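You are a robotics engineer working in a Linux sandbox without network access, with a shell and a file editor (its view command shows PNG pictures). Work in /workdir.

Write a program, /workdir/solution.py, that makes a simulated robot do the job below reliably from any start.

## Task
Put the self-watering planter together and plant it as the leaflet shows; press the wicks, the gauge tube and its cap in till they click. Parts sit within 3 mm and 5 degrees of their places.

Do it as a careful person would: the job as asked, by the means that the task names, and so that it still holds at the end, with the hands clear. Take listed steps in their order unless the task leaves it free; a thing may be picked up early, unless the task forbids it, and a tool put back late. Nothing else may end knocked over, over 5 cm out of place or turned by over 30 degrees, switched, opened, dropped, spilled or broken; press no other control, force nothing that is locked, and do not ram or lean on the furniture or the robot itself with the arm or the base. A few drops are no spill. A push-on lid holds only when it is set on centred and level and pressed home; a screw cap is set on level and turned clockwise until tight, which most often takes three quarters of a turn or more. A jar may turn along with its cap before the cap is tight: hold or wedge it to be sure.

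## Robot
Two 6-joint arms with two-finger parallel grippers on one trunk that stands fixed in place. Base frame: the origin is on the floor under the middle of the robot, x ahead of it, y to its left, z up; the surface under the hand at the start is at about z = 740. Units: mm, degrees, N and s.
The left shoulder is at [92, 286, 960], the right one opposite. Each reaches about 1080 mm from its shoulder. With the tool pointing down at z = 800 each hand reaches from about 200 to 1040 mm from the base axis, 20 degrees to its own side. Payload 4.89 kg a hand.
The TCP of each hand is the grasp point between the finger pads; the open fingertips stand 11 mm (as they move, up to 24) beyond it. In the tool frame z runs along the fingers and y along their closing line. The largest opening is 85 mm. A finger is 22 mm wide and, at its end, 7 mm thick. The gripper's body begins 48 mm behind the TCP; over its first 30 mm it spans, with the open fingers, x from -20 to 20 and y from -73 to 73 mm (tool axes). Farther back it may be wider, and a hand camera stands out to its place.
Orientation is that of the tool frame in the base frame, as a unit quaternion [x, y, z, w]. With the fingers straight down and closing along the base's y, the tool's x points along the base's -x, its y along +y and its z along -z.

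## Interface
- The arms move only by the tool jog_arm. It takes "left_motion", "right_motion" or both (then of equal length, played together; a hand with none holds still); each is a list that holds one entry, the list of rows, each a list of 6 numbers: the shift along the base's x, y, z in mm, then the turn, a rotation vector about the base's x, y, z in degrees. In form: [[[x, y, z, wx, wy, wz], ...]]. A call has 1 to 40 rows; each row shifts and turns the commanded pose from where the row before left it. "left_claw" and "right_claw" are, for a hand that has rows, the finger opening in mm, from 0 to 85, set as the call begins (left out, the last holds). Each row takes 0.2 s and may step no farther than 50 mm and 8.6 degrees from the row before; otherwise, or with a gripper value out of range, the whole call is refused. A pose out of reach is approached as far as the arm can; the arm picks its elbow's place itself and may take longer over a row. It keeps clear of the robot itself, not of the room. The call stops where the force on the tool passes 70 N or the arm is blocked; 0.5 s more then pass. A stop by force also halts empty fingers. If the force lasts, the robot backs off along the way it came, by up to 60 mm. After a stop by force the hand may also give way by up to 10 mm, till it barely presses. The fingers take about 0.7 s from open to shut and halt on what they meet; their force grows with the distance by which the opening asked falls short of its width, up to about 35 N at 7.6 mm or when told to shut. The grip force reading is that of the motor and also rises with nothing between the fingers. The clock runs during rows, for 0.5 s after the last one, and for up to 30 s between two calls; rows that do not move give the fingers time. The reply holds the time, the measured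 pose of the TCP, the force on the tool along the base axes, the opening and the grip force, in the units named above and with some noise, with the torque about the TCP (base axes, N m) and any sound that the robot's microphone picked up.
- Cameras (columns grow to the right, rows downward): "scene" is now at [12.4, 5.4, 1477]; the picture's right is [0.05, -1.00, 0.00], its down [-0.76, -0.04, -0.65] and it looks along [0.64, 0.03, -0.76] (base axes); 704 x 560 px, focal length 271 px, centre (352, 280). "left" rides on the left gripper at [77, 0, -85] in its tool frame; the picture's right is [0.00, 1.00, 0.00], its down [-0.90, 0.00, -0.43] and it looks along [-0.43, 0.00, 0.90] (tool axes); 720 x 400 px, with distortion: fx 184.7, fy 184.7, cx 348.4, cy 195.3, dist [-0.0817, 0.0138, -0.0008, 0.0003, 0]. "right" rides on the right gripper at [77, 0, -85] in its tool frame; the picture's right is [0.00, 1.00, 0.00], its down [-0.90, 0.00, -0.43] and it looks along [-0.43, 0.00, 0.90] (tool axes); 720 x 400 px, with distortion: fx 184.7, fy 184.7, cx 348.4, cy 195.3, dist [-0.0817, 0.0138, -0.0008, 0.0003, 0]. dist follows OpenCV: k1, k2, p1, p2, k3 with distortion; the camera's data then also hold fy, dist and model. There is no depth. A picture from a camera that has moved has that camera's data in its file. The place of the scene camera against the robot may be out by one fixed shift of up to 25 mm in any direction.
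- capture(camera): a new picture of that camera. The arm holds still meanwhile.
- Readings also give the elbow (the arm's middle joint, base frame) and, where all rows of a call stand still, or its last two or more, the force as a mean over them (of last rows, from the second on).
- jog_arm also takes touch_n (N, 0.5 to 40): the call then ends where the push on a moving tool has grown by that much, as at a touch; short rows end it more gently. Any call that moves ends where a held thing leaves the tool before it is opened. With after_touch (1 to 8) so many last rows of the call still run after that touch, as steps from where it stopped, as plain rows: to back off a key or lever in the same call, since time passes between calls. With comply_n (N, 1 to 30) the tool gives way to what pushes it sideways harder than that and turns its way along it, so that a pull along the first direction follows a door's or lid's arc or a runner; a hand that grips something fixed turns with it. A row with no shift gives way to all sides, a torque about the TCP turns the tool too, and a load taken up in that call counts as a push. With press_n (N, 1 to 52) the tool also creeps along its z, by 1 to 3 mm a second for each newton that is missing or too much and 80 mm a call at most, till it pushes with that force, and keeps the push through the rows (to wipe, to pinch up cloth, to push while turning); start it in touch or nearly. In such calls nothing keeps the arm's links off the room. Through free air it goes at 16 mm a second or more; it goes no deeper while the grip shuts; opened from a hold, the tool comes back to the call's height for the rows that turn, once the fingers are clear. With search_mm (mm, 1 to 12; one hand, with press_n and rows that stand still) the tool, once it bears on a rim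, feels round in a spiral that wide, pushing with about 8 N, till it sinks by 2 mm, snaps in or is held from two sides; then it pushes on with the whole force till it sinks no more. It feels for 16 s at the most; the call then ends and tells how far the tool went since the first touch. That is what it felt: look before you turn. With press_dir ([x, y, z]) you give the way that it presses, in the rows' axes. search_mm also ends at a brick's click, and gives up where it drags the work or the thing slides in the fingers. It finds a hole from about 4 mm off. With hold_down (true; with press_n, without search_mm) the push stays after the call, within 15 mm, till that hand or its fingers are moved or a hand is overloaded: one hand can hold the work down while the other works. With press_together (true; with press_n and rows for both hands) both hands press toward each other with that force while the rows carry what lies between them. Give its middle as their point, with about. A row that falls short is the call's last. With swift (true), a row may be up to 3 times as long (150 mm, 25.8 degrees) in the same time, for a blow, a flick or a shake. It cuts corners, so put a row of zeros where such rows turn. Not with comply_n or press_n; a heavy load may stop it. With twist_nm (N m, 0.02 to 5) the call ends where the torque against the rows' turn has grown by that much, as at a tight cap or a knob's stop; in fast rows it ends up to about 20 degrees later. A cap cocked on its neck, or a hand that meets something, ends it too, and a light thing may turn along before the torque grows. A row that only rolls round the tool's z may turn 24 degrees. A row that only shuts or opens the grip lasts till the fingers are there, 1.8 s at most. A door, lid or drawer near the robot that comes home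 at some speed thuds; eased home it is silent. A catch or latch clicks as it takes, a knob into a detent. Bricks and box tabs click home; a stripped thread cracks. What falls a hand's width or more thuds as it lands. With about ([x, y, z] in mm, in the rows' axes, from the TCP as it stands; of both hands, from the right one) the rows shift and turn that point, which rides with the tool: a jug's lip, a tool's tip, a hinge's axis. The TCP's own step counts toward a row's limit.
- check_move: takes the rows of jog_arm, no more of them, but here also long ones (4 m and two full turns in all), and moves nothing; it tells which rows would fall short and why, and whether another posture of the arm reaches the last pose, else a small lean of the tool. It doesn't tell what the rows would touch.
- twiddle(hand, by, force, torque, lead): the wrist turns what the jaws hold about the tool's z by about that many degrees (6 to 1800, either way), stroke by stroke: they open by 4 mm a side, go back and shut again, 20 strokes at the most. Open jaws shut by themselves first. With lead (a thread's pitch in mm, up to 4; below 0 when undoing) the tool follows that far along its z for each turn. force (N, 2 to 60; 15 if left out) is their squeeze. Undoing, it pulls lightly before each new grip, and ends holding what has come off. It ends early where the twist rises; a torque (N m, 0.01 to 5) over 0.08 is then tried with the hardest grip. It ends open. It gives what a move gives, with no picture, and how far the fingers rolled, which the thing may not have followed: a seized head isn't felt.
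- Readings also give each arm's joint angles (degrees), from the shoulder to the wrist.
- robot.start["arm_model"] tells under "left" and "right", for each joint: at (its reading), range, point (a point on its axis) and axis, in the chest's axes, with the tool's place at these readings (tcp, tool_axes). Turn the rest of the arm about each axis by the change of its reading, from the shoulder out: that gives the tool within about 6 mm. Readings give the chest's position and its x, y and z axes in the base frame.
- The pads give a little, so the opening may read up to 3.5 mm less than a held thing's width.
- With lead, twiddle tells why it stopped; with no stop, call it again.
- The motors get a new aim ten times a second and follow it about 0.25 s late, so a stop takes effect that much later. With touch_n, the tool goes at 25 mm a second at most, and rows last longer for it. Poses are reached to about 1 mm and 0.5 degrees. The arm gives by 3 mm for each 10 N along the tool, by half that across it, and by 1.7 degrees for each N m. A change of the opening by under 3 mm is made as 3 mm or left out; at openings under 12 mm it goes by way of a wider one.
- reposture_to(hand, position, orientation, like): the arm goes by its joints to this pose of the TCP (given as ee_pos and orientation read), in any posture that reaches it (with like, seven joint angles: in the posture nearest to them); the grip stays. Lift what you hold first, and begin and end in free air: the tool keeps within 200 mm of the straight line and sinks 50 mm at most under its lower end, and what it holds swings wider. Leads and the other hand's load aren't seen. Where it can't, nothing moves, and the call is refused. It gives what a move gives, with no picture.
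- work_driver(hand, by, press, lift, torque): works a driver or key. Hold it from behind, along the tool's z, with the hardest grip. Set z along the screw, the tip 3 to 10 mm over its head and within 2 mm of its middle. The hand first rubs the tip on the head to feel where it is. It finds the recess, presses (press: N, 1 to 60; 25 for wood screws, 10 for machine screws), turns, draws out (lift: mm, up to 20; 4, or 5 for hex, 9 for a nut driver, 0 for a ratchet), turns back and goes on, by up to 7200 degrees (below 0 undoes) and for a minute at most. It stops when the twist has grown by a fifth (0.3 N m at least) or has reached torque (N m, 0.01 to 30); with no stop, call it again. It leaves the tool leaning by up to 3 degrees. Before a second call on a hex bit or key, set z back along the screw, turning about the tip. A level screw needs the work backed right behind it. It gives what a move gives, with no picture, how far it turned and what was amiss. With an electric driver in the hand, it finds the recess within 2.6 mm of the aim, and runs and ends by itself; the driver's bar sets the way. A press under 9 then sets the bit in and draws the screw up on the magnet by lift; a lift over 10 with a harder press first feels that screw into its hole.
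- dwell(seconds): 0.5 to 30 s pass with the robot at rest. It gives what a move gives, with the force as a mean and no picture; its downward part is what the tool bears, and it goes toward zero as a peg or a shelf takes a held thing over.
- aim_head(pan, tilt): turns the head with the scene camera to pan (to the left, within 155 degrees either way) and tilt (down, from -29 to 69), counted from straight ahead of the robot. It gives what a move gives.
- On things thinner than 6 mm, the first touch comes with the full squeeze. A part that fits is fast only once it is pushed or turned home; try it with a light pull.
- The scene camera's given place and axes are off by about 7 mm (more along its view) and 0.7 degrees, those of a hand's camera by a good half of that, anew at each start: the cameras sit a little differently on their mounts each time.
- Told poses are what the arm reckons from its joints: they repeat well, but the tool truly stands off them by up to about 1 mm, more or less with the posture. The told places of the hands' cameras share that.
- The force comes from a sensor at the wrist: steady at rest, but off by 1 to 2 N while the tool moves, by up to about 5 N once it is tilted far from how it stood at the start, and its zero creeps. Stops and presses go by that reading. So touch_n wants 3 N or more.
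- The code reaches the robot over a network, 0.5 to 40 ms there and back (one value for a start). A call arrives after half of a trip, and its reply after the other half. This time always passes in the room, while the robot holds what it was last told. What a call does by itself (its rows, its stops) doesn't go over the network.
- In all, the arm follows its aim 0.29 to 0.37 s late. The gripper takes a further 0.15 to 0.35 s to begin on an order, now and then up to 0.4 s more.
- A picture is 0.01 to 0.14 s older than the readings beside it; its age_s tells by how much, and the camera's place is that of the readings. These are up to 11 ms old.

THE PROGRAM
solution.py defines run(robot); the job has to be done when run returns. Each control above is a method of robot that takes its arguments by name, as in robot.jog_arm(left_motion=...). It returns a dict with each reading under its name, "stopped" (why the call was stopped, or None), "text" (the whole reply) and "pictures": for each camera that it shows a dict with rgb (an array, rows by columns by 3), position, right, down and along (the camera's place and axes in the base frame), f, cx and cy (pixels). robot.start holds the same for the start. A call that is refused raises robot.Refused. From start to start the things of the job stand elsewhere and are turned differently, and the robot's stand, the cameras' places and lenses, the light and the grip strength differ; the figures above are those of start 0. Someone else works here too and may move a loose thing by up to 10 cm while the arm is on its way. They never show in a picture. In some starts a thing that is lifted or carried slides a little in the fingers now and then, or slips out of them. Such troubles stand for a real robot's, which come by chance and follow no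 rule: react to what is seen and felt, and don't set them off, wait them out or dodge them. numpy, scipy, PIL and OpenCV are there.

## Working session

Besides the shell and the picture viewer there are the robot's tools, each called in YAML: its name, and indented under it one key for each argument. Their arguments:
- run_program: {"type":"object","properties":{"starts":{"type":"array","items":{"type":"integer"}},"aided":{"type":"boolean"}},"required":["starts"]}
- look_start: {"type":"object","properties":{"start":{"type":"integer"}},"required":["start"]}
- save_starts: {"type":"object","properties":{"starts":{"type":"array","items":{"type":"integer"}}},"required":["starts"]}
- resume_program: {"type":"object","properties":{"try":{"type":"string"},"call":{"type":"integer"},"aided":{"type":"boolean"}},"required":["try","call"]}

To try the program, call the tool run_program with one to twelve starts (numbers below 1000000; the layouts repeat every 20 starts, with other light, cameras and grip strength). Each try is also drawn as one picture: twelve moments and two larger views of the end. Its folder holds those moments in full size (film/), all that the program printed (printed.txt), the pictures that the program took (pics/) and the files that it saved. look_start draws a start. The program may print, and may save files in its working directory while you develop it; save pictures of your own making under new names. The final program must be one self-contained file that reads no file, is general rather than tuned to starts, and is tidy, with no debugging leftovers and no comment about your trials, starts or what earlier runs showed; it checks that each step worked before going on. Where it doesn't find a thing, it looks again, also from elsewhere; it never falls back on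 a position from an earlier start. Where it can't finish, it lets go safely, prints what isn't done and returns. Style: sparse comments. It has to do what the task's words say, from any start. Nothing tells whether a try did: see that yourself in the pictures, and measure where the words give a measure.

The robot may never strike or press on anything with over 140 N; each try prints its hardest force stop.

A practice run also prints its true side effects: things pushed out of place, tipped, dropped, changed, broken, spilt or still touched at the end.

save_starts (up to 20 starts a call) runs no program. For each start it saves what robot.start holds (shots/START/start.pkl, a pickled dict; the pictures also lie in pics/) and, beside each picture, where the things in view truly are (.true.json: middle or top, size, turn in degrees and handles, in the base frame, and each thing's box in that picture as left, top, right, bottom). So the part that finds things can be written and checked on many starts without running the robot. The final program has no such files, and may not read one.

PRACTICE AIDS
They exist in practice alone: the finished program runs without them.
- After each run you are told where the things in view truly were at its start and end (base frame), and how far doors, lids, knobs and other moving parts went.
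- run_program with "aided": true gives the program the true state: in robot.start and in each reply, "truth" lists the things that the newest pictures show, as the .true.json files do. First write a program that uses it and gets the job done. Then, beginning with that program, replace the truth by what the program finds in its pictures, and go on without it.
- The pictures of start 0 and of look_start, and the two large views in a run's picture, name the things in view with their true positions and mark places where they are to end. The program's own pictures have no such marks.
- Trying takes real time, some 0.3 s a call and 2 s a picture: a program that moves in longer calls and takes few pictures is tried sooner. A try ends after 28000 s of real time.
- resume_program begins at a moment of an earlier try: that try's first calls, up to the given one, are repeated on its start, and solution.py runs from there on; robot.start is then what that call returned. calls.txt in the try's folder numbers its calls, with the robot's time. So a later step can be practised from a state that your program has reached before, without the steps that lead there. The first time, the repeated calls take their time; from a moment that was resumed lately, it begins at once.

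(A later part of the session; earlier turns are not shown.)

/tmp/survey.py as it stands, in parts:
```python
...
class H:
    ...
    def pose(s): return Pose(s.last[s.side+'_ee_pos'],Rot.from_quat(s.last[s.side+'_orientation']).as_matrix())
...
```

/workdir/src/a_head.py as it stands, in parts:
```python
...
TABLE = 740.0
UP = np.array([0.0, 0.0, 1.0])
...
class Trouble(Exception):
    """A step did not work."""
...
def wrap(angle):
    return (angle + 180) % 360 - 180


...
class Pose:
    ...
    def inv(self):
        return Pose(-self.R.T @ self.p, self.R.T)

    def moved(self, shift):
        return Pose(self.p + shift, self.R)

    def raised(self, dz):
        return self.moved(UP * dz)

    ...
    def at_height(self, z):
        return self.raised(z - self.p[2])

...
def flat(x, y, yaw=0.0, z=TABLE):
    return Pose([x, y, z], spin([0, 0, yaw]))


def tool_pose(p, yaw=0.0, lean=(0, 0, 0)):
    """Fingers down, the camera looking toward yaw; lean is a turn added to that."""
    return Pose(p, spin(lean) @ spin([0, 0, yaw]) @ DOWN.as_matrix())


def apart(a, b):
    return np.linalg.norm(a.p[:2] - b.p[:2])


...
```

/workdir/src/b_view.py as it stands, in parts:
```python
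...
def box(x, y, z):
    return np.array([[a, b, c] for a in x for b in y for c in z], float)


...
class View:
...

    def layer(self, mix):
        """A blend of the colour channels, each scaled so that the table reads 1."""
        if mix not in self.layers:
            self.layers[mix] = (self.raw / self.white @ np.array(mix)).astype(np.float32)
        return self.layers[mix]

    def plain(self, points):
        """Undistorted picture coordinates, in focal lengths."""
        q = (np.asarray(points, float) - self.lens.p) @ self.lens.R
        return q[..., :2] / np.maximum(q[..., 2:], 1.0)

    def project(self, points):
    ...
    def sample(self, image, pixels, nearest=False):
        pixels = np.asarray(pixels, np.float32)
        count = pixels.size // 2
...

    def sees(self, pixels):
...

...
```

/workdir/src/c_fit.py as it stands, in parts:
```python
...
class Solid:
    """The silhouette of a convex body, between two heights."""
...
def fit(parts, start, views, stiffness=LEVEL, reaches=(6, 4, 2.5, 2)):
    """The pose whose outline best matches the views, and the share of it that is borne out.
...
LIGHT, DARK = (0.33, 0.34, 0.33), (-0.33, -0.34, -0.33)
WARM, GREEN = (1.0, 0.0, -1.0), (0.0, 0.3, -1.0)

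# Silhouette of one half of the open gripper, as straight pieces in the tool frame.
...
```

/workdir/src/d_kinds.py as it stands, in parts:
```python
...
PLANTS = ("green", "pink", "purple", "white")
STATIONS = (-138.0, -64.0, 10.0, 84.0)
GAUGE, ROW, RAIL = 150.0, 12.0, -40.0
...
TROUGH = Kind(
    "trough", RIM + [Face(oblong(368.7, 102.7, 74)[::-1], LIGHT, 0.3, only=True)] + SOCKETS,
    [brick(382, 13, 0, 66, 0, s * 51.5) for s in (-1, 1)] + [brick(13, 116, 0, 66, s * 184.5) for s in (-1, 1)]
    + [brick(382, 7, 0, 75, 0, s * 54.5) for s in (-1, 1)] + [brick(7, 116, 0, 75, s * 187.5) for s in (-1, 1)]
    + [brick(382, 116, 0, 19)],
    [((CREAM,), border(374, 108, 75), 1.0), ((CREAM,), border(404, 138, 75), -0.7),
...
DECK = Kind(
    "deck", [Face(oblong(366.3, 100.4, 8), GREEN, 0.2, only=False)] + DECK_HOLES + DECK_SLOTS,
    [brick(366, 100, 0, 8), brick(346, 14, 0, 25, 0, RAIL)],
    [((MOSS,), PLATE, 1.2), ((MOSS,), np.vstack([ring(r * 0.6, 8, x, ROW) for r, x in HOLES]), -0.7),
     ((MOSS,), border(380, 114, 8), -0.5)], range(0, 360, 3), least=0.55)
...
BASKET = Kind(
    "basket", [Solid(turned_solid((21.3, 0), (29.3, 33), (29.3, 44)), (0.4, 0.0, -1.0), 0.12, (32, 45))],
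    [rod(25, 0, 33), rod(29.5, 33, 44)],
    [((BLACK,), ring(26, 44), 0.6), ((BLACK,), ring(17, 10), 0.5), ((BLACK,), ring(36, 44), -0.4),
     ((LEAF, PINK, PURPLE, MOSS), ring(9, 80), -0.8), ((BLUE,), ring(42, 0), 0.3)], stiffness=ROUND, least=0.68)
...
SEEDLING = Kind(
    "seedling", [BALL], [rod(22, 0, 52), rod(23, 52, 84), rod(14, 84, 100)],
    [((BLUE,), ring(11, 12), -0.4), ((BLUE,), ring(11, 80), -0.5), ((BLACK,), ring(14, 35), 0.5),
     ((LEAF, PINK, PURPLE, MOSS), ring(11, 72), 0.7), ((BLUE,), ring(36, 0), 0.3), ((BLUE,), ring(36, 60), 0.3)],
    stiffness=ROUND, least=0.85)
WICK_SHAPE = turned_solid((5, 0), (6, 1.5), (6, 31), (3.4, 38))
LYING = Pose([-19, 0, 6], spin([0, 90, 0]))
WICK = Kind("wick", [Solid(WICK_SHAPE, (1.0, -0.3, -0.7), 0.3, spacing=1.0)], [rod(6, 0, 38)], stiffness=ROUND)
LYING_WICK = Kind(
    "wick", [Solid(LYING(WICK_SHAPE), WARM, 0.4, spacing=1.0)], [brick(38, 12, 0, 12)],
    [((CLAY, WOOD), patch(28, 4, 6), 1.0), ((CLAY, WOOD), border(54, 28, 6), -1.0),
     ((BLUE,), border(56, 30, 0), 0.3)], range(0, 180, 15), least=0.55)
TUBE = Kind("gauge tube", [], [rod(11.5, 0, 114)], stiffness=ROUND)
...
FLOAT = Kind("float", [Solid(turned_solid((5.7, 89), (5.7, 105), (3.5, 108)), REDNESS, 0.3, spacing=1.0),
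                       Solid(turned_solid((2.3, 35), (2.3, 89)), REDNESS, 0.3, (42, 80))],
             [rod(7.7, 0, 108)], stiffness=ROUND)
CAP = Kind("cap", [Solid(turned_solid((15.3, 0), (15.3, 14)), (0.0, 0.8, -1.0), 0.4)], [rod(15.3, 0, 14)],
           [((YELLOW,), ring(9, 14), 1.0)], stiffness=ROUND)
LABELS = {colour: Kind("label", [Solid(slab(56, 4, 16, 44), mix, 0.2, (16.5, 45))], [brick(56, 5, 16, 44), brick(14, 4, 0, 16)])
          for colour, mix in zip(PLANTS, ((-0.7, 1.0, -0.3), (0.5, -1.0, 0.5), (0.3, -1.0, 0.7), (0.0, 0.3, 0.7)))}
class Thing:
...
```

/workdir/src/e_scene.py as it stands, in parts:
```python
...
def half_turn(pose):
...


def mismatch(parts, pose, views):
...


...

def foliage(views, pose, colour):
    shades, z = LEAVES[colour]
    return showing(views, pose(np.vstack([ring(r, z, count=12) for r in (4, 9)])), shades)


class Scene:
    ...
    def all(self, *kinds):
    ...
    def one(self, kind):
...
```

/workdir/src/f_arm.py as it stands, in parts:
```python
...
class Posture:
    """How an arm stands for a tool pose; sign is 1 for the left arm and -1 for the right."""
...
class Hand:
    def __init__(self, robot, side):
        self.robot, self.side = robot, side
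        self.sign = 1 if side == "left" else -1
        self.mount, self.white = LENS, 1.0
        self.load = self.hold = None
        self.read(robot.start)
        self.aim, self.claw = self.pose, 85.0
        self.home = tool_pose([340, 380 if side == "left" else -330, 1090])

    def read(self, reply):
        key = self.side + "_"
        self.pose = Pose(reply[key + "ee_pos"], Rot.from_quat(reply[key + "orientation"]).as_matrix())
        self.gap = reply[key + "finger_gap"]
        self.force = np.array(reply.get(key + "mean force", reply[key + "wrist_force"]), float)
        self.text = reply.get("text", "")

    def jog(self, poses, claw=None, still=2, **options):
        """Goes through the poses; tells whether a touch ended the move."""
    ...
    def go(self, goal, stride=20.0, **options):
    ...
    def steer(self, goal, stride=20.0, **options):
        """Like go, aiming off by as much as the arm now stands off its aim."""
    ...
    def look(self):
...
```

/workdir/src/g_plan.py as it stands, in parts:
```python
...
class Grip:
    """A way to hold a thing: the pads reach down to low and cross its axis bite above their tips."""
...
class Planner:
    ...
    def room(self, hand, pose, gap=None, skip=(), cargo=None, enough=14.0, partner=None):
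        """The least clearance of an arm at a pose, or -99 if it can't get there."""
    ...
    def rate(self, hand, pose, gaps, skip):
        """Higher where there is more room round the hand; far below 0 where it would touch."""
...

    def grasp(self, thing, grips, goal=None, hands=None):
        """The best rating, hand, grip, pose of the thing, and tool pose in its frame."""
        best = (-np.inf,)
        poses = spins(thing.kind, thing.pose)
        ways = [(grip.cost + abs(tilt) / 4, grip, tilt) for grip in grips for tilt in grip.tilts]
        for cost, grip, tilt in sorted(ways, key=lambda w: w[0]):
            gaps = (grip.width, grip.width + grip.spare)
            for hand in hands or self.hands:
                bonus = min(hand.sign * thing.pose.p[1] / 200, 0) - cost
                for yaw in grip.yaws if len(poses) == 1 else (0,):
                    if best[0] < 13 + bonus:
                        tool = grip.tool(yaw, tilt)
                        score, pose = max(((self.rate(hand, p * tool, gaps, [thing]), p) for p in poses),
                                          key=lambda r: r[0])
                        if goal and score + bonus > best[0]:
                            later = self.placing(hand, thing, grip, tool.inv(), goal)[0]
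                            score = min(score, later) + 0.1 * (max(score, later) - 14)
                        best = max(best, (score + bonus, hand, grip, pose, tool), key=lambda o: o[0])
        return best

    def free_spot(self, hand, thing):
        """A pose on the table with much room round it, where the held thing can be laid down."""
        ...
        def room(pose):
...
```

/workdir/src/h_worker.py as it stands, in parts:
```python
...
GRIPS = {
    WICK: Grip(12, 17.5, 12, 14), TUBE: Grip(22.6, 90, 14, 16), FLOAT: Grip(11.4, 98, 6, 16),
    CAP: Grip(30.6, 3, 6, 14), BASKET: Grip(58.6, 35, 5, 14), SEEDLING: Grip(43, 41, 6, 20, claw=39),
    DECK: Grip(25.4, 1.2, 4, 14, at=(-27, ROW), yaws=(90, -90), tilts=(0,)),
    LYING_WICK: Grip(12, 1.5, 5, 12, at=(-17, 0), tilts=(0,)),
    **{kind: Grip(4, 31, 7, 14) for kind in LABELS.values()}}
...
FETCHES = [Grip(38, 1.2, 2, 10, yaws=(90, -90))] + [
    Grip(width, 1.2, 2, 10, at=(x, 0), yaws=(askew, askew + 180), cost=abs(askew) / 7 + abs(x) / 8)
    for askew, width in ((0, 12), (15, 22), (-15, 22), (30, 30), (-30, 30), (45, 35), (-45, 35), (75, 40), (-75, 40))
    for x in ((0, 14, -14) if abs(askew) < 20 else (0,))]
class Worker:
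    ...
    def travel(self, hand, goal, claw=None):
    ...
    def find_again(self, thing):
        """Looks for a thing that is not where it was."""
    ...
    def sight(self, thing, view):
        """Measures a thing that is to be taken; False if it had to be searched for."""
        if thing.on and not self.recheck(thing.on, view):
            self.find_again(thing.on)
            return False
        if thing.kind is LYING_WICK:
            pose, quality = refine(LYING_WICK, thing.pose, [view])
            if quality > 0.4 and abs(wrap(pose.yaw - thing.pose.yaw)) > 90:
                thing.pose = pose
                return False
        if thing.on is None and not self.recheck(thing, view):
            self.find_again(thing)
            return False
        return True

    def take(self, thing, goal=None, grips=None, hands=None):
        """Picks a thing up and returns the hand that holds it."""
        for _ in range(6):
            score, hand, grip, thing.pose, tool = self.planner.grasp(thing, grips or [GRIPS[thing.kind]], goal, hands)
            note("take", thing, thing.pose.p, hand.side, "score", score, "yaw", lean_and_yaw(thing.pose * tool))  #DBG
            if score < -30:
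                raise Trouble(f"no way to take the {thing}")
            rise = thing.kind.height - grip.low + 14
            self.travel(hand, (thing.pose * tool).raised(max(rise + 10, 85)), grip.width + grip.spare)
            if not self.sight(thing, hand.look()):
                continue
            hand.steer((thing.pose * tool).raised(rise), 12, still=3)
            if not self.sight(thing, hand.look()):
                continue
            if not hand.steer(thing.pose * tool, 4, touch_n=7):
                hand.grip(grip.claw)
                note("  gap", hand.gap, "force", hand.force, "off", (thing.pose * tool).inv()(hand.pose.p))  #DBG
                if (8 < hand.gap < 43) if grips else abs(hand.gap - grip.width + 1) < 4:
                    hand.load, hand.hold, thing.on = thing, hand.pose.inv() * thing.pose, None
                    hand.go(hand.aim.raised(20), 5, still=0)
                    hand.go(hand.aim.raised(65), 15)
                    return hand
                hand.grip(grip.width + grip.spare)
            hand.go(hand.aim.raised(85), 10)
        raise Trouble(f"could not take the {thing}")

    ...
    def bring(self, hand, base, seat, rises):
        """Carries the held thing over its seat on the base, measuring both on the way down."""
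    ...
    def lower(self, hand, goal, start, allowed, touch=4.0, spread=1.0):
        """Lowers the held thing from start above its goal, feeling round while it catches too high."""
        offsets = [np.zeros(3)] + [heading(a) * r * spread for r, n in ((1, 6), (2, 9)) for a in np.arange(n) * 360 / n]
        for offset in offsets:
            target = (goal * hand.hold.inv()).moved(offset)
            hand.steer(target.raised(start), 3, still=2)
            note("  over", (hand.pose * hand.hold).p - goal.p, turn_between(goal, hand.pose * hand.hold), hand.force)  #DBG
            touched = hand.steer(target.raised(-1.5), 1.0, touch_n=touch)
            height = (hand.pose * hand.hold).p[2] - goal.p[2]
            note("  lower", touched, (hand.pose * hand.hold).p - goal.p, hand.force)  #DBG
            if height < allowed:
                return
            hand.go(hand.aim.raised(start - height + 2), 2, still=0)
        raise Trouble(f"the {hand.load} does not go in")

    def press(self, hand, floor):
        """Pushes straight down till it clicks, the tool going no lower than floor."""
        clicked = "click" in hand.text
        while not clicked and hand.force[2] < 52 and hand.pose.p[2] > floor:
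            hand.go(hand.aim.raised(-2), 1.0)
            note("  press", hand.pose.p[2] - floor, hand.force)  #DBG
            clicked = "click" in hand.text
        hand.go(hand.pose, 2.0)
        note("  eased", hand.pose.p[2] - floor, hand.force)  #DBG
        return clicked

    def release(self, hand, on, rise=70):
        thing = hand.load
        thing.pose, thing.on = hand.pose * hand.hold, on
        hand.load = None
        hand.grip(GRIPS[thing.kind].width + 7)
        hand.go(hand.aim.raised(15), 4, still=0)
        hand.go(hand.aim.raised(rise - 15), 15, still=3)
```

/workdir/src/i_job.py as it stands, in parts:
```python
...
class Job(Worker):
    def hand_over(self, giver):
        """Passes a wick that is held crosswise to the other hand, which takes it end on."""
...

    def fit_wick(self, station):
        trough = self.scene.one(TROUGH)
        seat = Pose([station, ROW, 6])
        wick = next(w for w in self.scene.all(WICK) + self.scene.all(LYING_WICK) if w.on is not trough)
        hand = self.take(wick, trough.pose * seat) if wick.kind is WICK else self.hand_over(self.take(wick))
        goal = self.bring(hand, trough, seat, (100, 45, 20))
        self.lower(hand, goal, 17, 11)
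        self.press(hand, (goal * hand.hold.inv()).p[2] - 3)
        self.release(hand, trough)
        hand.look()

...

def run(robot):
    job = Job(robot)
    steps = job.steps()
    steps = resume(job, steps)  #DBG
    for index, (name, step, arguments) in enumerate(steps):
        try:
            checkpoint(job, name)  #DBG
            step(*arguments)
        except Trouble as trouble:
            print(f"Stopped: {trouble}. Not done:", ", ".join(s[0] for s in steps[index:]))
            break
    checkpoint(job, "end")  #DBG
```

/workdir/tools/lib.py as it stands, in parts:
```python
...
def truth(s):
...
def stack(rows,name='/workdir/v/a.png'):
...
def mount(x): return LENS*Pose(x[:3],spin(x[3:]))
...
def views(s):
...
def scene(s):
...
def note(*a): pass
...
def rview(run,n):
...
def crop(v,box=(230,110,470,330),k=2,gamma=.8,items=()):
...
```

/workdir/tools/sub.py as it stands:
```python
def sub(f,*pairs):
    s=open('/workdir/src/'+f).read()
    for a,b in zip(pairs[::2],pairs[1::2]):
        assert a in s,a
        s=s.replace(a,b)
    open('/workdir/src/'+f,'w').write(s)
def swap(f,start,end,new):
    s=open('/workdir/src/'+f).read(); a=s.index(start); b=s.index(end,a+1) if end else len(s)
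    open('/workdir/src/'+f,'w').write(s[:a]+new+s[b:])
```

```bash
cd /workdir; tools/lg 011 all | tail -n +14; cat runs/011*/printed.txt
```

```text
43 ~ l [832.8 422.2 874.4] err [1 0.3 -0.7] [0 -0.1 0] F [-1.2 0.1 0.6] gap 11.90 t 75.30
43 bring wick score 12.12 [10.9 -18.8 0] -150.03
44 ~ l [650.6 153 890.7] err [-0.3 -0.7 -0.5] [-0.2 0.1 0.2] F [0.7 0.1 -0.1] gap 11.90 t 82.30
45 ~ view 45
45   held wick q 0.31 [-0.1 -0.1 0] [0 -0.3 0] gap 11.90
45   see trough q 0.70 by [0.3 0.1 0] 0.10
46 ~ l [650.7 153.8 835.4] err [-0.2 -0.5 -1.3] [0 0.1 0.3] F [0.6 0.3 0] gap 11.90 t 85.00
47 ~ view 47
47   held wick q 0.16 [0 0 0] [0 -0.3 0] gap 11.90
47   see trough q 0.74 by [-0.2 0 0] -0.06
48 ~ l [651.1 153.9 812] err [0.3 -0.1 -0.5] [0.3 0 0] F [0.6 0.1 -0.5] gap 11.90 t 87.20
49 ~ l [649.5 153.9 808.2] err [-0.7 0.3 -0.5] [-0.1 -0.2 0.1] F [0.4 0.1 -0.1] gap 11.90 t 88.70
49   over [-1 0.1 17] [-0.3 -0.2 0.2] [0.4 0.1 -0.1]
50    ! stopped in row 16 (left hand): the force on the tool changed by as much as was asked; the commanded pose now lies on the row's line, as far along as the tool got
50 ~ l [651.2 153.7 794.2] err [-0.1 0.4 4] [0.1 0.1 0.3] F [0.2 0.6 0.3] gap 11.90 t 92.50
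50   lower True [0.4 0.3 3] [0.2 0.6 0.3]
51 ~ l [651.2 153.6 794.1] err [0.1 0.2 1.9] [0.1 0 0.3] F [-0.2 0.6 4.3] gap 11.90 t 94.20
51   press 5.90 [-0.2 0.6 4.3]
52 ~ l [651.1 153.4 794] err [0 0 3.8] [0.2 0 0.3] F [-1.3 1.2 8.7] gap 11.90 t 96.00
52   press 5.80 [-1.3 1.2 8.7]
53 ~ l [651.1 153.4 793.9] err [0 0 5.7] [0.4 -0.2 0.3] F [-2.4 1.8 12.9] gap 11.90 t 97.70
53   press 5.70 [-2.4 1.8 12.9]
54    ! None heard: snap
54 ~ l [650.8 153.5 793] err [-0.3 0.1 6.8] [0.3 0 0.3] F [-6.3 2.6 15.9] gap 11.90 t 99.40
54   press 4.80 [-6.3 2.6 15.9]
55 ~ l [650.8 153.4 793] err [-0.3 0 8.8] [0.4 -0.2 0.3] F [-6.7 2.8 19.6] gap 11.90 t 101.10
55   press 4.80 [-6.7 2.8 19.6]
56 ~ l [650.8 153.4 792.7] err [-0.3 0 10.5] [0.5 -0.3 0.5] F [-7.8 3.3 23.5] gap 11.90 t 102.80
56   press 4.50 [-7.8 3.3 23.5]
57 ~ l [650.8 153.6 792.4] err [-0.3 0.2 12.2] [0.4 -0.4 0.2] F [-8.8 4 27.7] gap 11.90 t 104.50
57   press 4.20 [-8.8 4 27.7]
58 ~ l [651.1 153.7 790.7] err [0 0.3 12.5] [0.4 -0.4 0.1] F [-9 4.5 29.1] gap 11.90 t 106.20
58   press 2.50 [-9 4.5 29.1]
59 ~ l [651.4 153.9 789.4] err [0.3 0.5 13.2] [0.4 -0.6 0.2] F [-6.8 4.2 29.7] gap 11.90 t 107.90
59   press 1.20 [-6.8 4.2 29.7]
60 ~ l [651.3 153.7 787.7] err [0.2 0.3 13.5] [0.5 -0.6 0.2] F [-6.9 7 30] gap 11.90 t 109.70
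60   press -0.50 [-6.9 7 30]
61 ~ l [651.3 153.8 787.8] err [0 0.1 0.1] [-0.1 0 0] F [-0.1 1.4 2.7] gap 11.90 t 112.20
61   eased -0.40 [-0.1 1.4 2.7]
62 ~ l [651.4 152.9 786.8] err [0.1 -0.8 -0.9] [-0.1 0 0] F [0.4 0.4 0.6] gap 19.60 t 113.90
63 ~ l [651.3 152.9 801.4] err [0 -0.8 -1.3] [-0.1 0 0] F [0.5 0 -0.7] gap 19.60 t 115.40
64 ~ l [651.5 152.9 856.5] err [0.2 -0.8 -1.2] [-0.1 0 0] F [0.1 0.1 -0.8] gap 19.60 t 117.50
65 ~ view 65
65 == wick 2
65 take wick [701.4 352.8 740] left score 8.48 yaw [0 0 0] -55.41
66 ~ l [711.3 337.5 850.1] err [0.3 -1.3 -0.6] [-0.2 0.1 -0.1] F [-0.2 0.1 0.3] gap 24.50 t 122.20
67 ~ view 67
67 take wick [701.9 351.5 740] left score 13.31 yaw [0 0 0] -54.46
68 ~ l [692.3 364.5 850.1] err [0.3 -0.9 -0.6] [-0.2 0.1 -0.2] F [-0.4 0.1 0.1] gap 24.50 t 123.70
69 ~ view 69
69   see wick q 0.98 by [0.3 -0.4 0] -1.14
70 ~ l [692.3 365.3 790] err [0.1 -0.7 -0.9] [0.1 0.1 0] F [-0.3 -0.3 0.2] gap 24.50 t 126.10
71 ~ view 71
71 take wick [700.8 353.3 740] left score 9.06 yaw [0 0 0] -55.76
72 ~ l [710.6 338.1 849.9] err [0.2 -1.1 -0.8] [-0.3 0 -0.2] F [-0.6 -0.2 0.2] gap 24.50 t 127.90
73 ~ view 73
73   see wick q 0.86 by [0.4 -0.8 0] 0.84
74 ~ l [711.3 338.9 790.8] err [0.5 -0.8 -0.3] [0 0.2 0.2] F [-0.1 -0.2 0.2] gap 24.50 t 130.30
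75 ~ view 75
75   see wick q 0.39 by [-0.1 0.5 0] -0.45
76 ~ l [710.7 338.8 765.2] err [0.4 -1 -0.8] [0.1 -0.1 0] F [-0.3 0 0] gap 24.50 t 132.80
77 ~ l [710.7 338.8 765.2] err [0.4 -1 -0.8] [0.1 -0.1 0] F [-0.3 0.1 0.1] gap 11.90 t 134.90
77   gap 11.90 force [-0.3 0.1 0.1] off [-0.1 -0.2 0.5]
78 ~ l [710.3 338.7 785.2] err [0 -1.1 -0.8] [0.1 -0.2 0] F [-0.7 0 -0.5] gap 11.90 t 136.70
79 ~ l [710.3 338.6 849.9] err [0 -1.2 -1.1] [0.1 -0.1 0] F [-0.3 0.3 -0.5] gap 11.90 t 138.80
80 ~ l [540 11.3 1003.1] err [-0.2 -0.9 -1.8] [0.1 -0.1 -0.1] F [-2.3 1.2 0.3] gap 11.90 t 144.30
81 ~ view 81
81   held wick q 0.84 [0.5 0 0] [0 -0.4 0] gap 11.90
82 ~ r [539.7 -135.6 1123.7] err [0.4 0.5 -0.3] [0 0 -0.1] F [-0.8 -2.3 -0.1] gap 29.70 t 147.90
83 ~ r [540.1 -71.9 1059.3] err [0.6 0.9 -0.8] [0 0 -0.1] F [-0.1 -2.1 0.5] gap 29.70 t 150.40
84 ~ view 84
84   meet 0.30 [-1 0.1 0.4]
85 ~ r [540.5 -49.7 1037.5] err [0.8 0.2 -0.8] [0 0 -0.1] F [-0.5 -1.7 0.5] gap 29.70 t 152.30
86 ~ view 86
86   meet 0.26 [0.3 0 -0.2]
87 ~ r [539.9 -29.7 1018.1] err [0.1 0.5 -0.3] [0 0 -0.1] F [-0.4 -2.2 0.3] gap 29.70 t 155.50
88 ~ r [539.8 -29.7 1018.1] err [0 0.5 -0.3] [-0.1 0 -0.1] F [-1.1 -2.2 0.4] gap 11.90 t 157.80
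88   gap 11.90 [-1.1 -2.2 0.4]
89 ~ l [540.3 11.4 1003.1] err [0.1 -0.8 -1.8] [0.1 -0.2 -0.1] F [-1.9 1.2 -0.2] gap 30.40 t 159.70
90 ~ l [539.9 31.9 1024.3] err [-0.4 -1.5 -1.9] [0.1 -0.2 -0.1] F [-2.2 0.9 -0.4] gap 30.40 t 161.60
91 ~ l [540.7 117.7 1109.6] err [-0.2 -0.6 -1.4] [0 -0.2 0.2] F [-2.1 0.8 0] gap 30.40 t 163.40
92 ~ l [340.5 379.1 1088.2] err [0.5 -0.9 -1.8] [-0.2 0 0.1] F [-0.6 0.1 0.1] gap 30.40 t 166.90
92 bring wick score 12.73 [0 0.1 0] -0.07
93 ~ r [657.6 83.8 886] err [0.3 0 -1.2] [0.2 -0.2 0.1] F [-0.3 -0.1 0.1] gap 11.90 t 171.10
94 ~ view 94
94   held wick q 0.16 [-0.2 0.1 -0.2] [0 -0.8 0] gap 11.90
94   see trough q 0.82 by [-0.3 -0.8 0] 0.00
95 ~ r [657.4 83.2 832.1] err [0.7 0.3 -1.3] [0.1 0.1 0.1] F [-0.5 0 0.2] gap 11.90 t 173.90
96 ~ view 96
96   held wick q 0.11 [-0.2 0 -0.1] [0 0 0] gap 11.90
96   see trough q 0.78 by [0.1 0.4 0] -0.03
97 ~ r [656.7 82.9 807.7] err [0.3 -0.1 -0.7] [0 0.3 0.2] F [-0.2 0.4 0] gap 11.90 t 176.00
98 ~ r [656.8 83.9 804.1] err [0 0.5 -0.8] [-0.1 0 0.3] F [-0.5 -0.4 0] gap 11.90 t 177.50
98   over [0 0.5 16.9] [-0.1 -0.3 0.1] [-0.5 -0.4 0]
99    ! stopped in row 17 (right hand): the force on the tool changed by as much as was asked; the commanded pose now lies on the row's line, as far along as the tool got
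99 ~ r [657.1 83.5 791.1] err [0.1 0.7 4.6] [0.1 -0.3 0] F [0.1 -0.5 1.1] gap 11.90 t 181.40
99   lower True [0.3 0.4 3.9] [0.1 -0.5 1.1]
100 ~ r [657.2 83.6 791] err [0.2 0.6 1.9] [0.1 -0.3 0] F [-0.4 -0.7 4.3] gap 11.90 t 183.20
100   press 6.82 [-0.4 -0.7 4.3]
101 ~ r [657.6 83.7 790.9] err [0.6 0.7 3.8] [0 -0.3 0] F [-1.5 -1.8 8.1] gap 11.90 t 184.90
101   press 6.72 [-1.5 -1.8 8.1]
102 ~ r [657.8 83.7 791] err [0.8 0.7 5.9] [0 0.2 0.1] F [-2.7 -2.8 12] gap 11.90 t 186.60
102   press 6.82 [-2.7 -2.8 12]
103 ~ r [657.7 83.7 790.8] err [0.7 0.7 7.7] [0 -0.1 0.1] F [-1.8 -3.1 15.5] gap 11.90 t 188.30
103   press 6.62 [-1.8 -3.1 15.5]
104    ! None heard: snap
104 ~ r [657.8 83.6 790] err [0.8 0.6 8.9] [0 0 0.1] F [-4.7 -3.4 18.4] gap 11.90 t 190.00
104   press 5.82 [-4.7 -3.4 18.4]
105 ~ r [657.7 83.6 790] err [0.7 0.6 10.9] [0.1 -0.2 0.1] F [-3.4 -3.8 22.1] gap 11.90 t 191.70
105   press 5.82 [-3.4 -3.8 22.1]
106 ~ r [657.7 83.6 789.9] err [0.7 0.6 12.8] [0.1 -0.2 0.1] F [-4.3 -4.5 25.9] gap 11.90 t 193.40
106   press 5.72 [-4.3 -4.5 25.9]
107 ~ r [657.8 83.6 789.5] err [0.8 0.6 14.4] [0 -0.3 0] F [-5.4 -5.3 30.7] gap 11.90 t 195.20
107   press 5.32 [-5.4 -5.3 30.7]
108 ~ r [658 83.6 788.5] err [1 0.6 15.4] [0 -0.3 0] F [-5.5 -5.6 31.4] gap 11.90 t 196.90
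108   press 4.32 [-5.5 -5.6 31.4]
109 ~ r [658.2 83.6 786.4] err [1.2 0.6 15.3] [0 -0.3 0] F [-5.9 -5.8 32.7] gap 11.90 t 198.60
109   press 2.22 [-5.9 -5.8 32.7]
110 ~ r [658.4 83.5 785.1] err [1.4 0.5 16] [0 -0.3 0] F [-5.8 -5.8 33.4] gap 11.90 t 200.30
110   press 0.92 [-5.8 -5.8 33.4]
111 ~ r [658.5 83.5 784] err [1.5 0.5 16.9] [0 -0.3 0] F [-3.7 -5.3 34.7] gap 11.90 t 202.00
111   press -0.18 [-3.7 -5.3 34.7]
112 ~ r [658.6 83.6 784] err [0.1 0.1 0] [-0.1 0.3 0] F [-1.4 -3.2 3.1] gap 11.90 t 204.90
112   eased -0.18 [-1.4 -3.2 3.1]
113 ~ r [658.6 83.4 784] err [0.1 -0.1 0] [0 0.3 0.1] F [0 0.1 0.4] gap 18.50 t 207.20
114 ~ r [658.7 84.4 797.7] err [0.2 0.9 -1.3] [0 0.3 0.1] F [-0.5 0 -0.6] gap 18.50 t 208.80
115 ~ r [658.9 84.4 853.3] err [0.4 0.9 -0.7] [0.1 0.1 0.1] F [-0.3 -0.1 -0.3] gap 18.50 t 210.90
116 ~ view 116
116 == end
```

```bash
cd /workdir; export OMP_NUM_THREADS=1 OPENBLAS_NUM_THREADS=1; cat > /tmp/a.py <<'EOF'
exec(open('/workdir/tools/lib.py').read())
R=[[crop(rview('011',n),(290,120,410,250),3) for n in ns] for ns in ((67,69,71,75),(81,84,86,96))]
R.append([crop(rview('011',n),(230,70,470,330),1) for n in (65,94,116)])
R[-1]=[cv2.resize(i,None,fx=1.5,fy=1.5) for i in R[-1]]
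stack(R)
EOF
python /tmp/a.py
```

```text
(no output)
```

View /workdir/v/a.png

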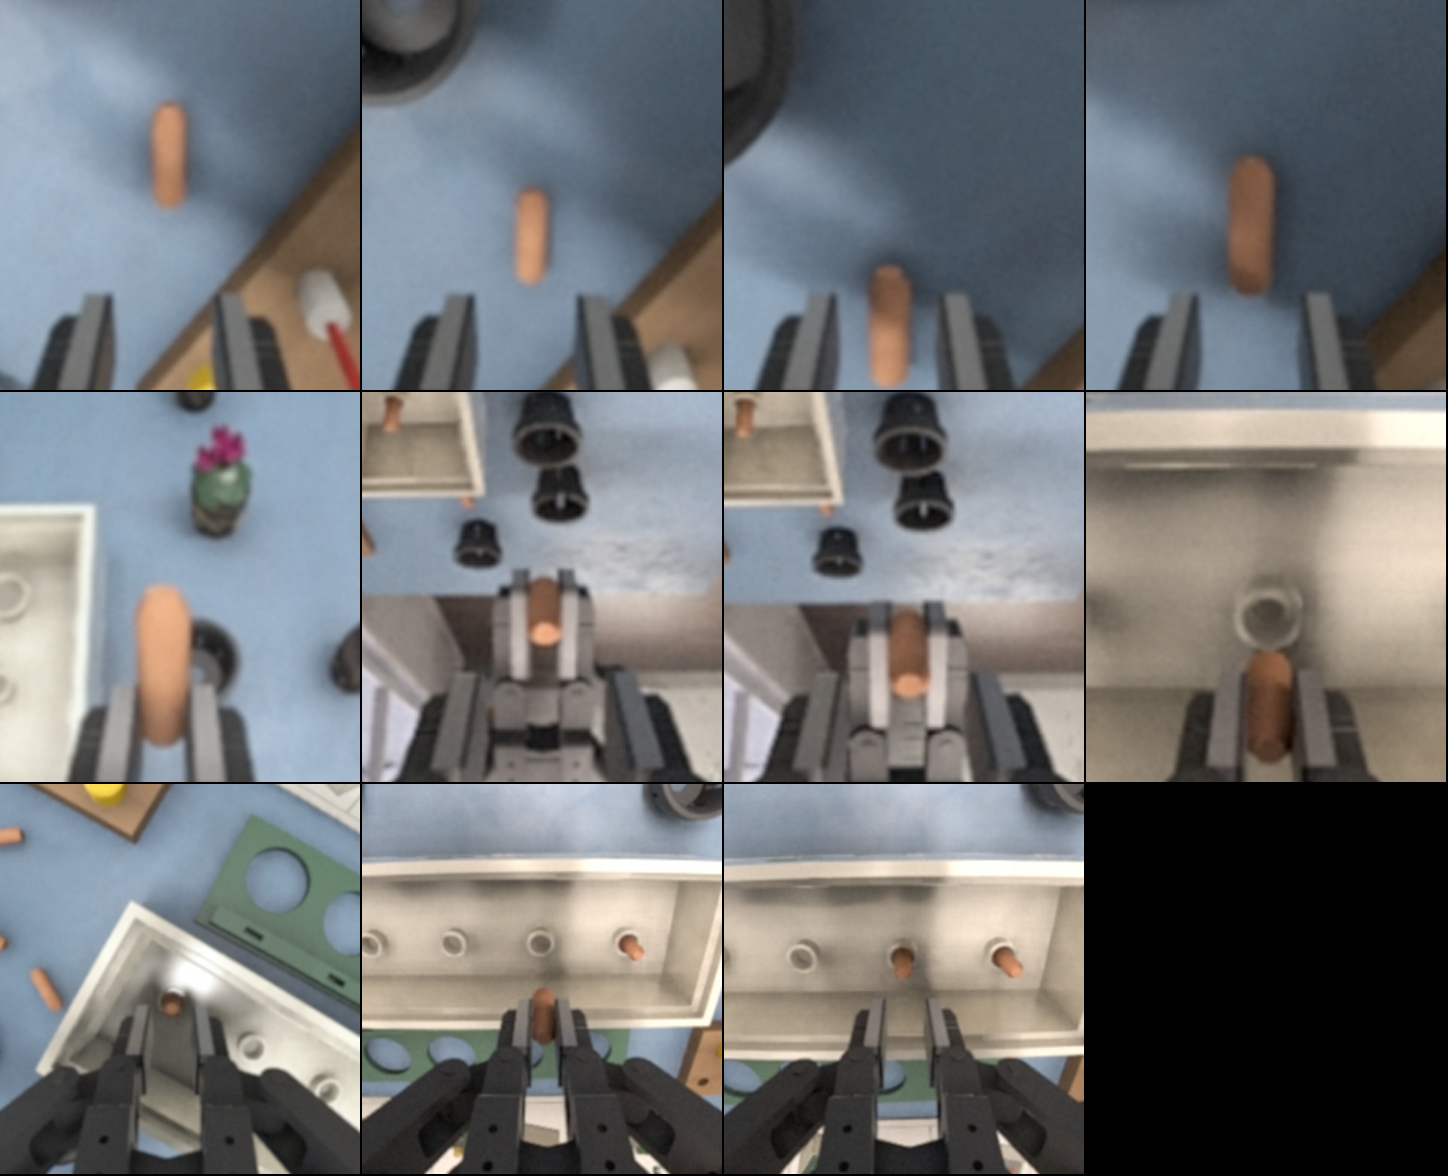

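```bash
cd /workdir; export OMP_NUM_THREADS=1 OPENBLAS_NUM_THREADS=1; cat > /tmp/a.py <<'EOF'
exec(open('/workdir/tools/lib.py').read())
import numpy as np
P=[t for t in rview('011',75).things if t.kind is LYING_WICK]
P=min(P,key=lambda t:apart(t.pose,flat(701,352))).pose
ims=[]
for n in (65,67,69,71,73,75):
    v=rview('011',n)
    xs=np.arange(-28,28.1,.25); ys=np.arange(-12,12.1,.25)
    g=np.stack(np.meshgrid(xs,ys,[6.],indexing='ij'),-1)[:,:,0]
    px=v.project(P(g)); im=v.sample(v.raw,px)
    c=np.log(im/v.white+.02); w=c[...,0]-c[...,2]
    bg=np.median(np.r_[w[:,:12].ravel(),w[:,-12:].ravel()]); fg=np.median(w[80:140,40:56])
    a=np.clip((w-bg)/(fg-bg),0,1)
    wid=(a>.5).sum(1)*.25; k=np.flatnonzero(wid>0)
    print(n,P.inv()(v.lens.p).round(),'len',xs[k[0]],xs[k[-1]],'lo',wid[k[0]+np.array([4,8,12,16,24,32,48])],'hi',wid[k[-1]-np.array([4,8,12,16,24,32,48])],round(bg,2),round(fg,2))
    ims+=[im,a*255]
stack([ims])
EOF
python /tmp/a.py
```

```text
65 [-141.  115.  232.] len -20.5 21.0 lo [ 8.25 10.25 11.5  12.5  13.25 13.75 13.75] hi [ 5.5   7.75  9.   10.25 11.75 12.75 13.25] -0.0 1.0
67 [ 64.  -3. 201.] len -20.5 19.5 lo [ 7.25  9.   10.25 11.   11.75 12.   12.5 ] hi [ 7.25  9.   10.   11.   12.   12.5  12.5 ] 0.02 1.01
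69 [ 97.  -2. 201.] len -21.5 20.25 lo [ 6.5   8.5   9.75 10.5  12.   12.25 12.5 ] hi [ 6.25  8.5   9.75 10.5  12.   12.   12.  ] 0.02 1.0
71 [ 97.  -3. 142.] len -22.5 21.5 lo [ 5.75  7.75  9.25 10.25 11.25 11.5  12.  ] hi [ 6.5   7.75  8.75  9.75 11.25 12.   11.75] -0.01 1.02
73 [ 65.  -3. 201.] len -20.25 20.0 lo [ 6.75  8.75 10.25 11.   12.   12.   12.5 ] hi [ 7.    8.75  9.75 10.75 12.   12.5  12.5 ] 0.01 1.02
75 [ 65.  -2. 143.] len -20.5 20.5 lo [ 7.75  9.25 10.75 11.5  12.   12.5  12.75] hi [ 7.    8.5   9.75 10.75 12.   12.25 12.25] -0.03 1.04
```

View /workdir/v/a.png

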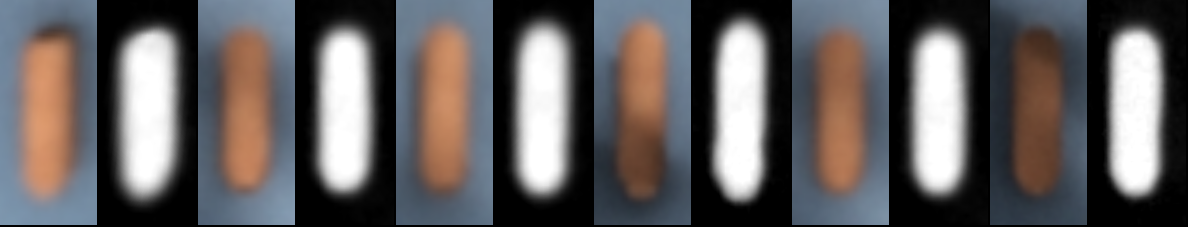

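```bash
cd /workdir; export OMP_NUM_THREADS=1 OPENBLAS_NUM_THREADS=1; cat > /tmp/e.py <<'EOF'
exec(open('/workdir/tools/sub.py').read())
swap('b_view.py','    def layer(self','    def plain','''    def layer(self, mix):
        """A blend of the colour channels, scaled so that the table reads 1.
        With a fourth entry it blends their logarithms, on which shade has no effect."""
        if mix not in self.layers:
            scaled = self.raw / self.white
            self.layers[mix] = ((np.log(scaled + 0.02) if mix[3:] else scaled) @ np.array(mix[:3])).astype(np.float32)
        return self.layers[mix]

''')
sub('c_fit.py','WARM, GREEN = (1.0, 0.0, -1.0), (0.0, 0.3, -1.0)','WARM, GREEN = (1.0, 0.0, -1.0), (0.0, 0.3, -1.0)\nORANGE = (1.0, -0.3, -0.7, "log")')
sub('d_kinds.py','Solid(WICK_SHAPE, (1.0, -0.3, -0.7), 0.3, spacing=1.0)','Solid(WICK_SHAPE, ORANGE, 0.25, spacing=1.0)','Solid(LYING(WICK_SHAPE), WARM, 0.4, spacing=1.0)','Solid(LYING(WICK_SHAPE), ORANGE, 0.3, spacing=1.0)')
EOF
python /tmp/e.py; cat > /tmp/a.py <<'EOF'
exec(open('/workdir/tools/lib.py').read())
def taper(pose,v):
    g=np.stack(np.meshgrid(np.arange(-25,25.1,.5),np.arange(-10,10.1,.5),[6.],indexing='ij'),-1)[:,:,0]
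    px=v.project(pose(g))
    if not v.sees(px).all(): return None
    w=v.sample(v.layer(ORANGE),px); bg=np.median(w[:,[0,-1]]); fg=np.median(w[30:70,18:23])
    if fg-bg<.4: return None
    a=np.clip((w-bg)/(fg-bg)*2.5-.75,0,1)
    x,y=g[...,0],g[...,1]; y2=a*(y-np.average(y,weights=a))**2
    return np.average(x,weights=a)-np.average(x,weights=y2)
for s in range(0,20):
    V=views(s); S=scene(s); T=[t for t in truth(s) if 'wick' in t['name']]
    for t in S.all(LYING_WICK):
        o=[]
        for v in V:
            e=t.pose.inv()(v.lens.p); k=taper(t.pose,v) if e[2]/np.linalg.norm(e)>.7 and abs(e[0])<.4*e[2] else None
            if k is not None: o.append(f'{k:+.1f}@{e[0]/e[2]:.1f}')
        tr=[round(wrap(q['yaw']-t.pose.yaw)) for q in T if np.hypot(*(np.array(q['centre'][:2])-t.pose.p[:2]))<8]
        print(s,tr or '',*o,end=' | ')
    print()
EOF
python /tmp/a.py
```

```text
0  +0.2@-0.2 +0.1@0.4 -0.1@0.3 +0.3@-0.0 | 0  +0.2@-0.1 +0.2@0.1 | 0 [0] +0.4@-0.3 | 
1  +0.4@-0.3 -0.1@0.1 -0.0@0.2 | 1  | 1  | 
2  -0.2@-0.3 | 2  +0.2@-0.3 -0.0@0.2 | 2  -0.0@-0.3 | 
3  +0.1@-0.3 +0.2@0.0 | 3  +0.4@-0.1 -0.1@0.1 +0.3@-0.1 +0.6@-0.3 +0.6@-0.3 +0.3@0.0 +0.2@-0.2 +0.6@-0.3 | 3  -0.4@0.3 | 
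4  +0.2@0.4 +0.1@-0.2 +0.2@-0.1 +0.0@0.2 | 4  +0.2@0.0 -0.1@-0.2 | 4  -0.1@0.1 +0.2@0.3 +0.4@-0.3 | 
5  +0.4@-0.2 -0.1@0.3 +0.3@-0.2 | 5  +0.2@0.4 -0.0@0.1 | 5  | 
6  -0.3@0.0 -0.3@0.4 -0.3@-0.1 | 6  +0.2@0.1 +0.1@0.3 +0.4@-0.2 +0.1@0.1 +0.1@-0.4 +0.1@-0.2 +0.1@-0.3 | 6  -0.4@0.4 -0.3@-0.2 -0.2@-0.2 -0.3@-0.2 -0.0@-0.2 | 
7  -0.0@0.2 +0.1@-0.1 | 7  +0.3@-0.2 | 7  -0.1@0.1 | 
8  +0.2@0.1 | 8  | 8  | 
9  -0.1@-0.2 +0.1@-0.1 +0.5@-0.2 | 9  +0.1@-0.3 -0.3@0.2 -0.4@0.2 | 9  +1.6@-0.2 +0.6@0.2 | 
10  +0.5@-0.4 -0.1@0.1 +0.1@0.3 | 10  +0.4@-0.3 +0.1@0.3 +0.2@0.3 +0.2@-0.2 +0.2@-0.2 | 10  -0.0@0.1 +0.1@0.2 | 
11  +0.3@-0.1 | 11  +0.1@-0.1 +0.3@0.1 +0.5@-0.3 | 11  +0.3@-0.3 +0.1@-0.2 +0.6@-0.2 -0.0@0.3 | 
12  +0.1@0.3 +0.0@0.1 | 12  +0.2@0.2 +0.4@-0.1 +0.4@0.1 +0.5@0.3 +0.4@-0.1 | 12  +0.1@0.2 +0.3@-0.1 +0.2@0.1 +0.3@0.3 | 
13  +0.1@0.1 +0.1@-0.1 | 13 [2] +0.2@0.1 +0.2@0.0 | 13  -0.0@-0.1 -0.1@0.2 +3.6@-0.3 +0.1@-0.2 | 
14  +0.0@0.2 | 14  | 14  +0.4@-0.4 +0.3@-0.1 | 
15  +0.0@-0.0 | 15  | 15  +2.6@-0.1 | 
16  -0.0@0.2 +0.2@0.4 +0.4@-0.1 +0.1@0.3 +0.1@-0.2 | 16  +0.1@0.1 | 16  +0.2@0.0 +0.0@0.1 +0.3@-0.3 | 
17  -0.0@0.3 +0.3@-0.2 | 17  +0.1@-0.3 -0.1@-0.3 | 17  +0.1@0.3 +0.1@0.1 | 
18  +0.4@-0.1 +0.3@-0.2 +0.4@-0.1 +0.1@0.3 +0.3@-0.0 | 18  +0.4@-0.3 | 18  +1.0@-0.3 +2.0@-0.0 +3.4@-0.4 +1.9@-0.2 +1.6@0.2 | 
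19  +0.2@-0.3 +0.1@0.2 | 19  +0.3@0.2 +0.2@0.1 | 19  +0.1@-0.0 +0.2@-0.1 | 
```

```bash
cd /workdir; export OMP_NUM_THREADS=1 OPENBLAS_NUM_THREADS=1; cat > /tmp/e.py <<'EOF'
exec(open('/workdir/tools/sub.py').read())
sub('e_scene.py','def foliage(','''def taper(pose, view):
    """Above 0 if a lying wick, seen from over its middle, narrows toward its +x end."""
    grid = box(np.arange(-24, 24.1, 0.5), np.arange(-9, 9.1, 0.5), [6]).reshape(97, -1, 3)
    tint = view.sample(view.layer(ORANGE), view.project(pose(grid)))
    table, clay = np.median(tint[:, [0, -1]]), np.median(tint[28:69, 16:21])
    body = np.clip((tint - table) / max(clay - table, 0.1) * 2.5 - 0.75, 1e-6, 1)
    x, y = grid[..., 0], grid[..., 1]
    return np.average(x, weights=body) - np.average(x, weights=body * (y - np.average(y, weights=body)) ** 2)


def foliage(''')
swap('h_worker.py','        if thing.kind is LYING_WICK:\n            pose, quality','        if thing.on is None and not','')
sub('h_worker.py','    def take(self','''    def tell_ends(self, wick):
        """Finds the tapered end of a lying wick, with the camera close over its middle."""
        evidence = 0.0
        for attempt in range(5):
            options = []
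            for hand in self.hands:
                for yaw in range(attempt * 10, 360, 30):
                    for height in (45, 70, 100, 130):
                        tool = tool_pose(wick.pose.p + UP * height, yaw)
                        tool = tool.moved((tool.p - tool(hand.mount.p)) * [1, 1, 0])
                        if self.planner.room(hand, tool, 30, enough=16) > 15:
                            cost = height + abs(Posture(hand.sign, tool).roll) / 10 - hand.sign * wick.pose.p[1] / 10
                            options.append((cost, hand, tool))
                            break
            if not options:
                raise Trouble("no way to look at the wick")
            _, hand, tool = min(options, key=lambda o: o[0])
            self.travel(hand, tool, 30)
            view = hand.look()
            if self.sight(wick, view):
                evidence += taper(wick.pose, view)
                note("  taper", evidence, tool.p[2] - TABLE, [round(mismatch(LYING_WICK.edges, fit(LYING_WICK.edges, p, [view])[0], [view]), 2) for p in (wick.pose, half_turn(wick.pose))])  #DBG
                if abs(evidence) > 0.25:
                    break
            else:
                evidence = 0.0
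        if evidence < 0:
            wick.pose = half_turn(wick.pose)

    def take(self''')
swap('h_worker.py','    def press(self','    def release','''    def press(self, hand, floor):
        """Pushes straight down till it clicks, the tool going no lower than floor."""
        while not hand.clicked and hand.force[2] < 55 and hand.pose.p[2] > floor:
            hand.go(hand.aim.raised(-2), 1.0)
            note("  press", hand.pose.p[2] - floor, hand.force)  #DBG
        hand.go(hand.aim.at_height(hand.pose.p[2] - 0.5), 2.0)
        return hand.clicked

''')
sub('f_arm.py','        self.text = reply.get("text", "")\n','        self.text = reply.get("text", "")\n        self.clicked |= any(word in self.text for word in ("snap", "click"))\n','        self.load = self.hold = None\n','        self.load = self.hold = None\n        self.clicked = False\n')
sub('h_worker.py','        offsets = [np.zeros(3)]','        hand.clicked = False\n        offsets = [np.zeros(3)]',
'BASKET: Grip(58.6, 35, 5, 14)','BASKET: Grip(58.6, 35, 5, 14, claw=54)','FLOAT: Grip(11.4, 98, 6, 16)','FLOAT: Grip(11.4, 99, 5, 16)')
swap('i_job.py','    def fit_wick','def run(','''    def fetch(self, wick):
        """Moves a wick that lies awkwardly to a free spot."""
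        hand = self.take(wick, grips=FETCHES)
        spot = self.planner.free_spot(hand, wick)
        self.travel(hand, (spot * hand.hold.inv()).raised(85))
        hand.go((spot * hand.hold.inv()).raised(8), 12)
        hand.steer(spot * hand.hold.inv(), 1.0, touch_n=3)
        self.release(hand, None)
        self.find_again(wick)

    def put(self, hand, base, seat, entry, allowed=2.5, snaps=False):
        """Sets the held thing into its seat, which it enters at a height of entry above it."""
        thing = hand.load
        goal = self.bring(hand, base, seat, (entry + 80, entry + 30, entry + 9))
        self.lower(hand, goal, entry + 5, allowed)
        if snaps and not self.press(hand, (goal * hand.hold.inv()).p[2] - 3):
            raise Trouble(f"the {thing} did not click")
        self.release(hand, base)
        hand.look()

    def fit_wick(self, station):
        trough, seat = self.scene.one(TROUGH), Pose([station, ROW, 8])
        wick = next(w for w in self.scene.all(WICK) + self.scene.all(LYING_WICK) if w.on is not trough)
        if wick.kind is WICK:
            hand = self.take(wick, trough.pose * seat)
        else:
            if min(self.planner.grasp(Thing(wick.kind, p), [GRIPS[wick.kind]], skip=[wick])[0]
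                   for p in (wick.pose, half_turn(wick.pose))) < 5:
                self.fetch(wick)
            self.tell_ends(wick)
            hand = self.hand_over(self.take(wick))
        self.put(hand, trough, seat, 11, 6, True)

    def fit_part(self, kind, base, place, entry, allowed=2.5, snaps=False, colour=""):
        base, seat = self.scene.one(base), Pose(place)
        thing = next(t for t in self.scene.all(kind) if t.colour == colour and t.on is not base)
        self.put(self.take(thing, base.pose * seat), base, seat, entry, allowed, snaps)

    def steps(self):
        rows = list(zip(PLANTS, STATIONS))
        return [("survey", self.survey, ()),
                *((f"wick {i + 1}", self.fit_wick, (x,)) for i, x in enumerate(STATIONS)),
                ("deck", self.fit_part, (DECK, TROUGH, (0, 0, 66), 9)),
                ("tube", self.fit_part, (TUBE, TROUGH, (GAUGE, ROW, 6), 68, 8, True)),
                ("float", self.fit_part, (FLOAT, TROUGH, (GAUGE, ROW, 26), 96)),
                ("cap", self.fit_part, (CAP, TROUGH, (GAUGE, ROW, 110), 12, 8, True)),
                *((f"basket {i + 1}", self.fit_part, (BASKET, DECK, (x, ROW, -25), 33)) for i, x in enumerate(STATIONS)),
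                *((f"{c} seedling", self.fit_part, (SEEDLING, DECK, (x, ROW, -20), 39, 4, False, c)) for c, x in rows),
                *((f"{c} label", self.fit_part, (LABELS[c], DECK, (x, RAIL, 10), 15, 4, False, c)) for c, x in rows)]


''')
sub('g_plan.py','def grasp(self, thing, grips, goal=None, hands=None):','def grasp(self, thing, grips, goal=None, hands=None, skip=()):','self.rate(hand, p * tool, gaps, [thing])','self.rate(hand, p * tool, gaps, [thing, *skip])')
EOF
python /tmp/e.py; tools/lg 011 | grep ==; python tools/build.py until=cap from=011/wick_2
```

```text
34 == wick 1
65 == wick 2
116 == end
call 65
```

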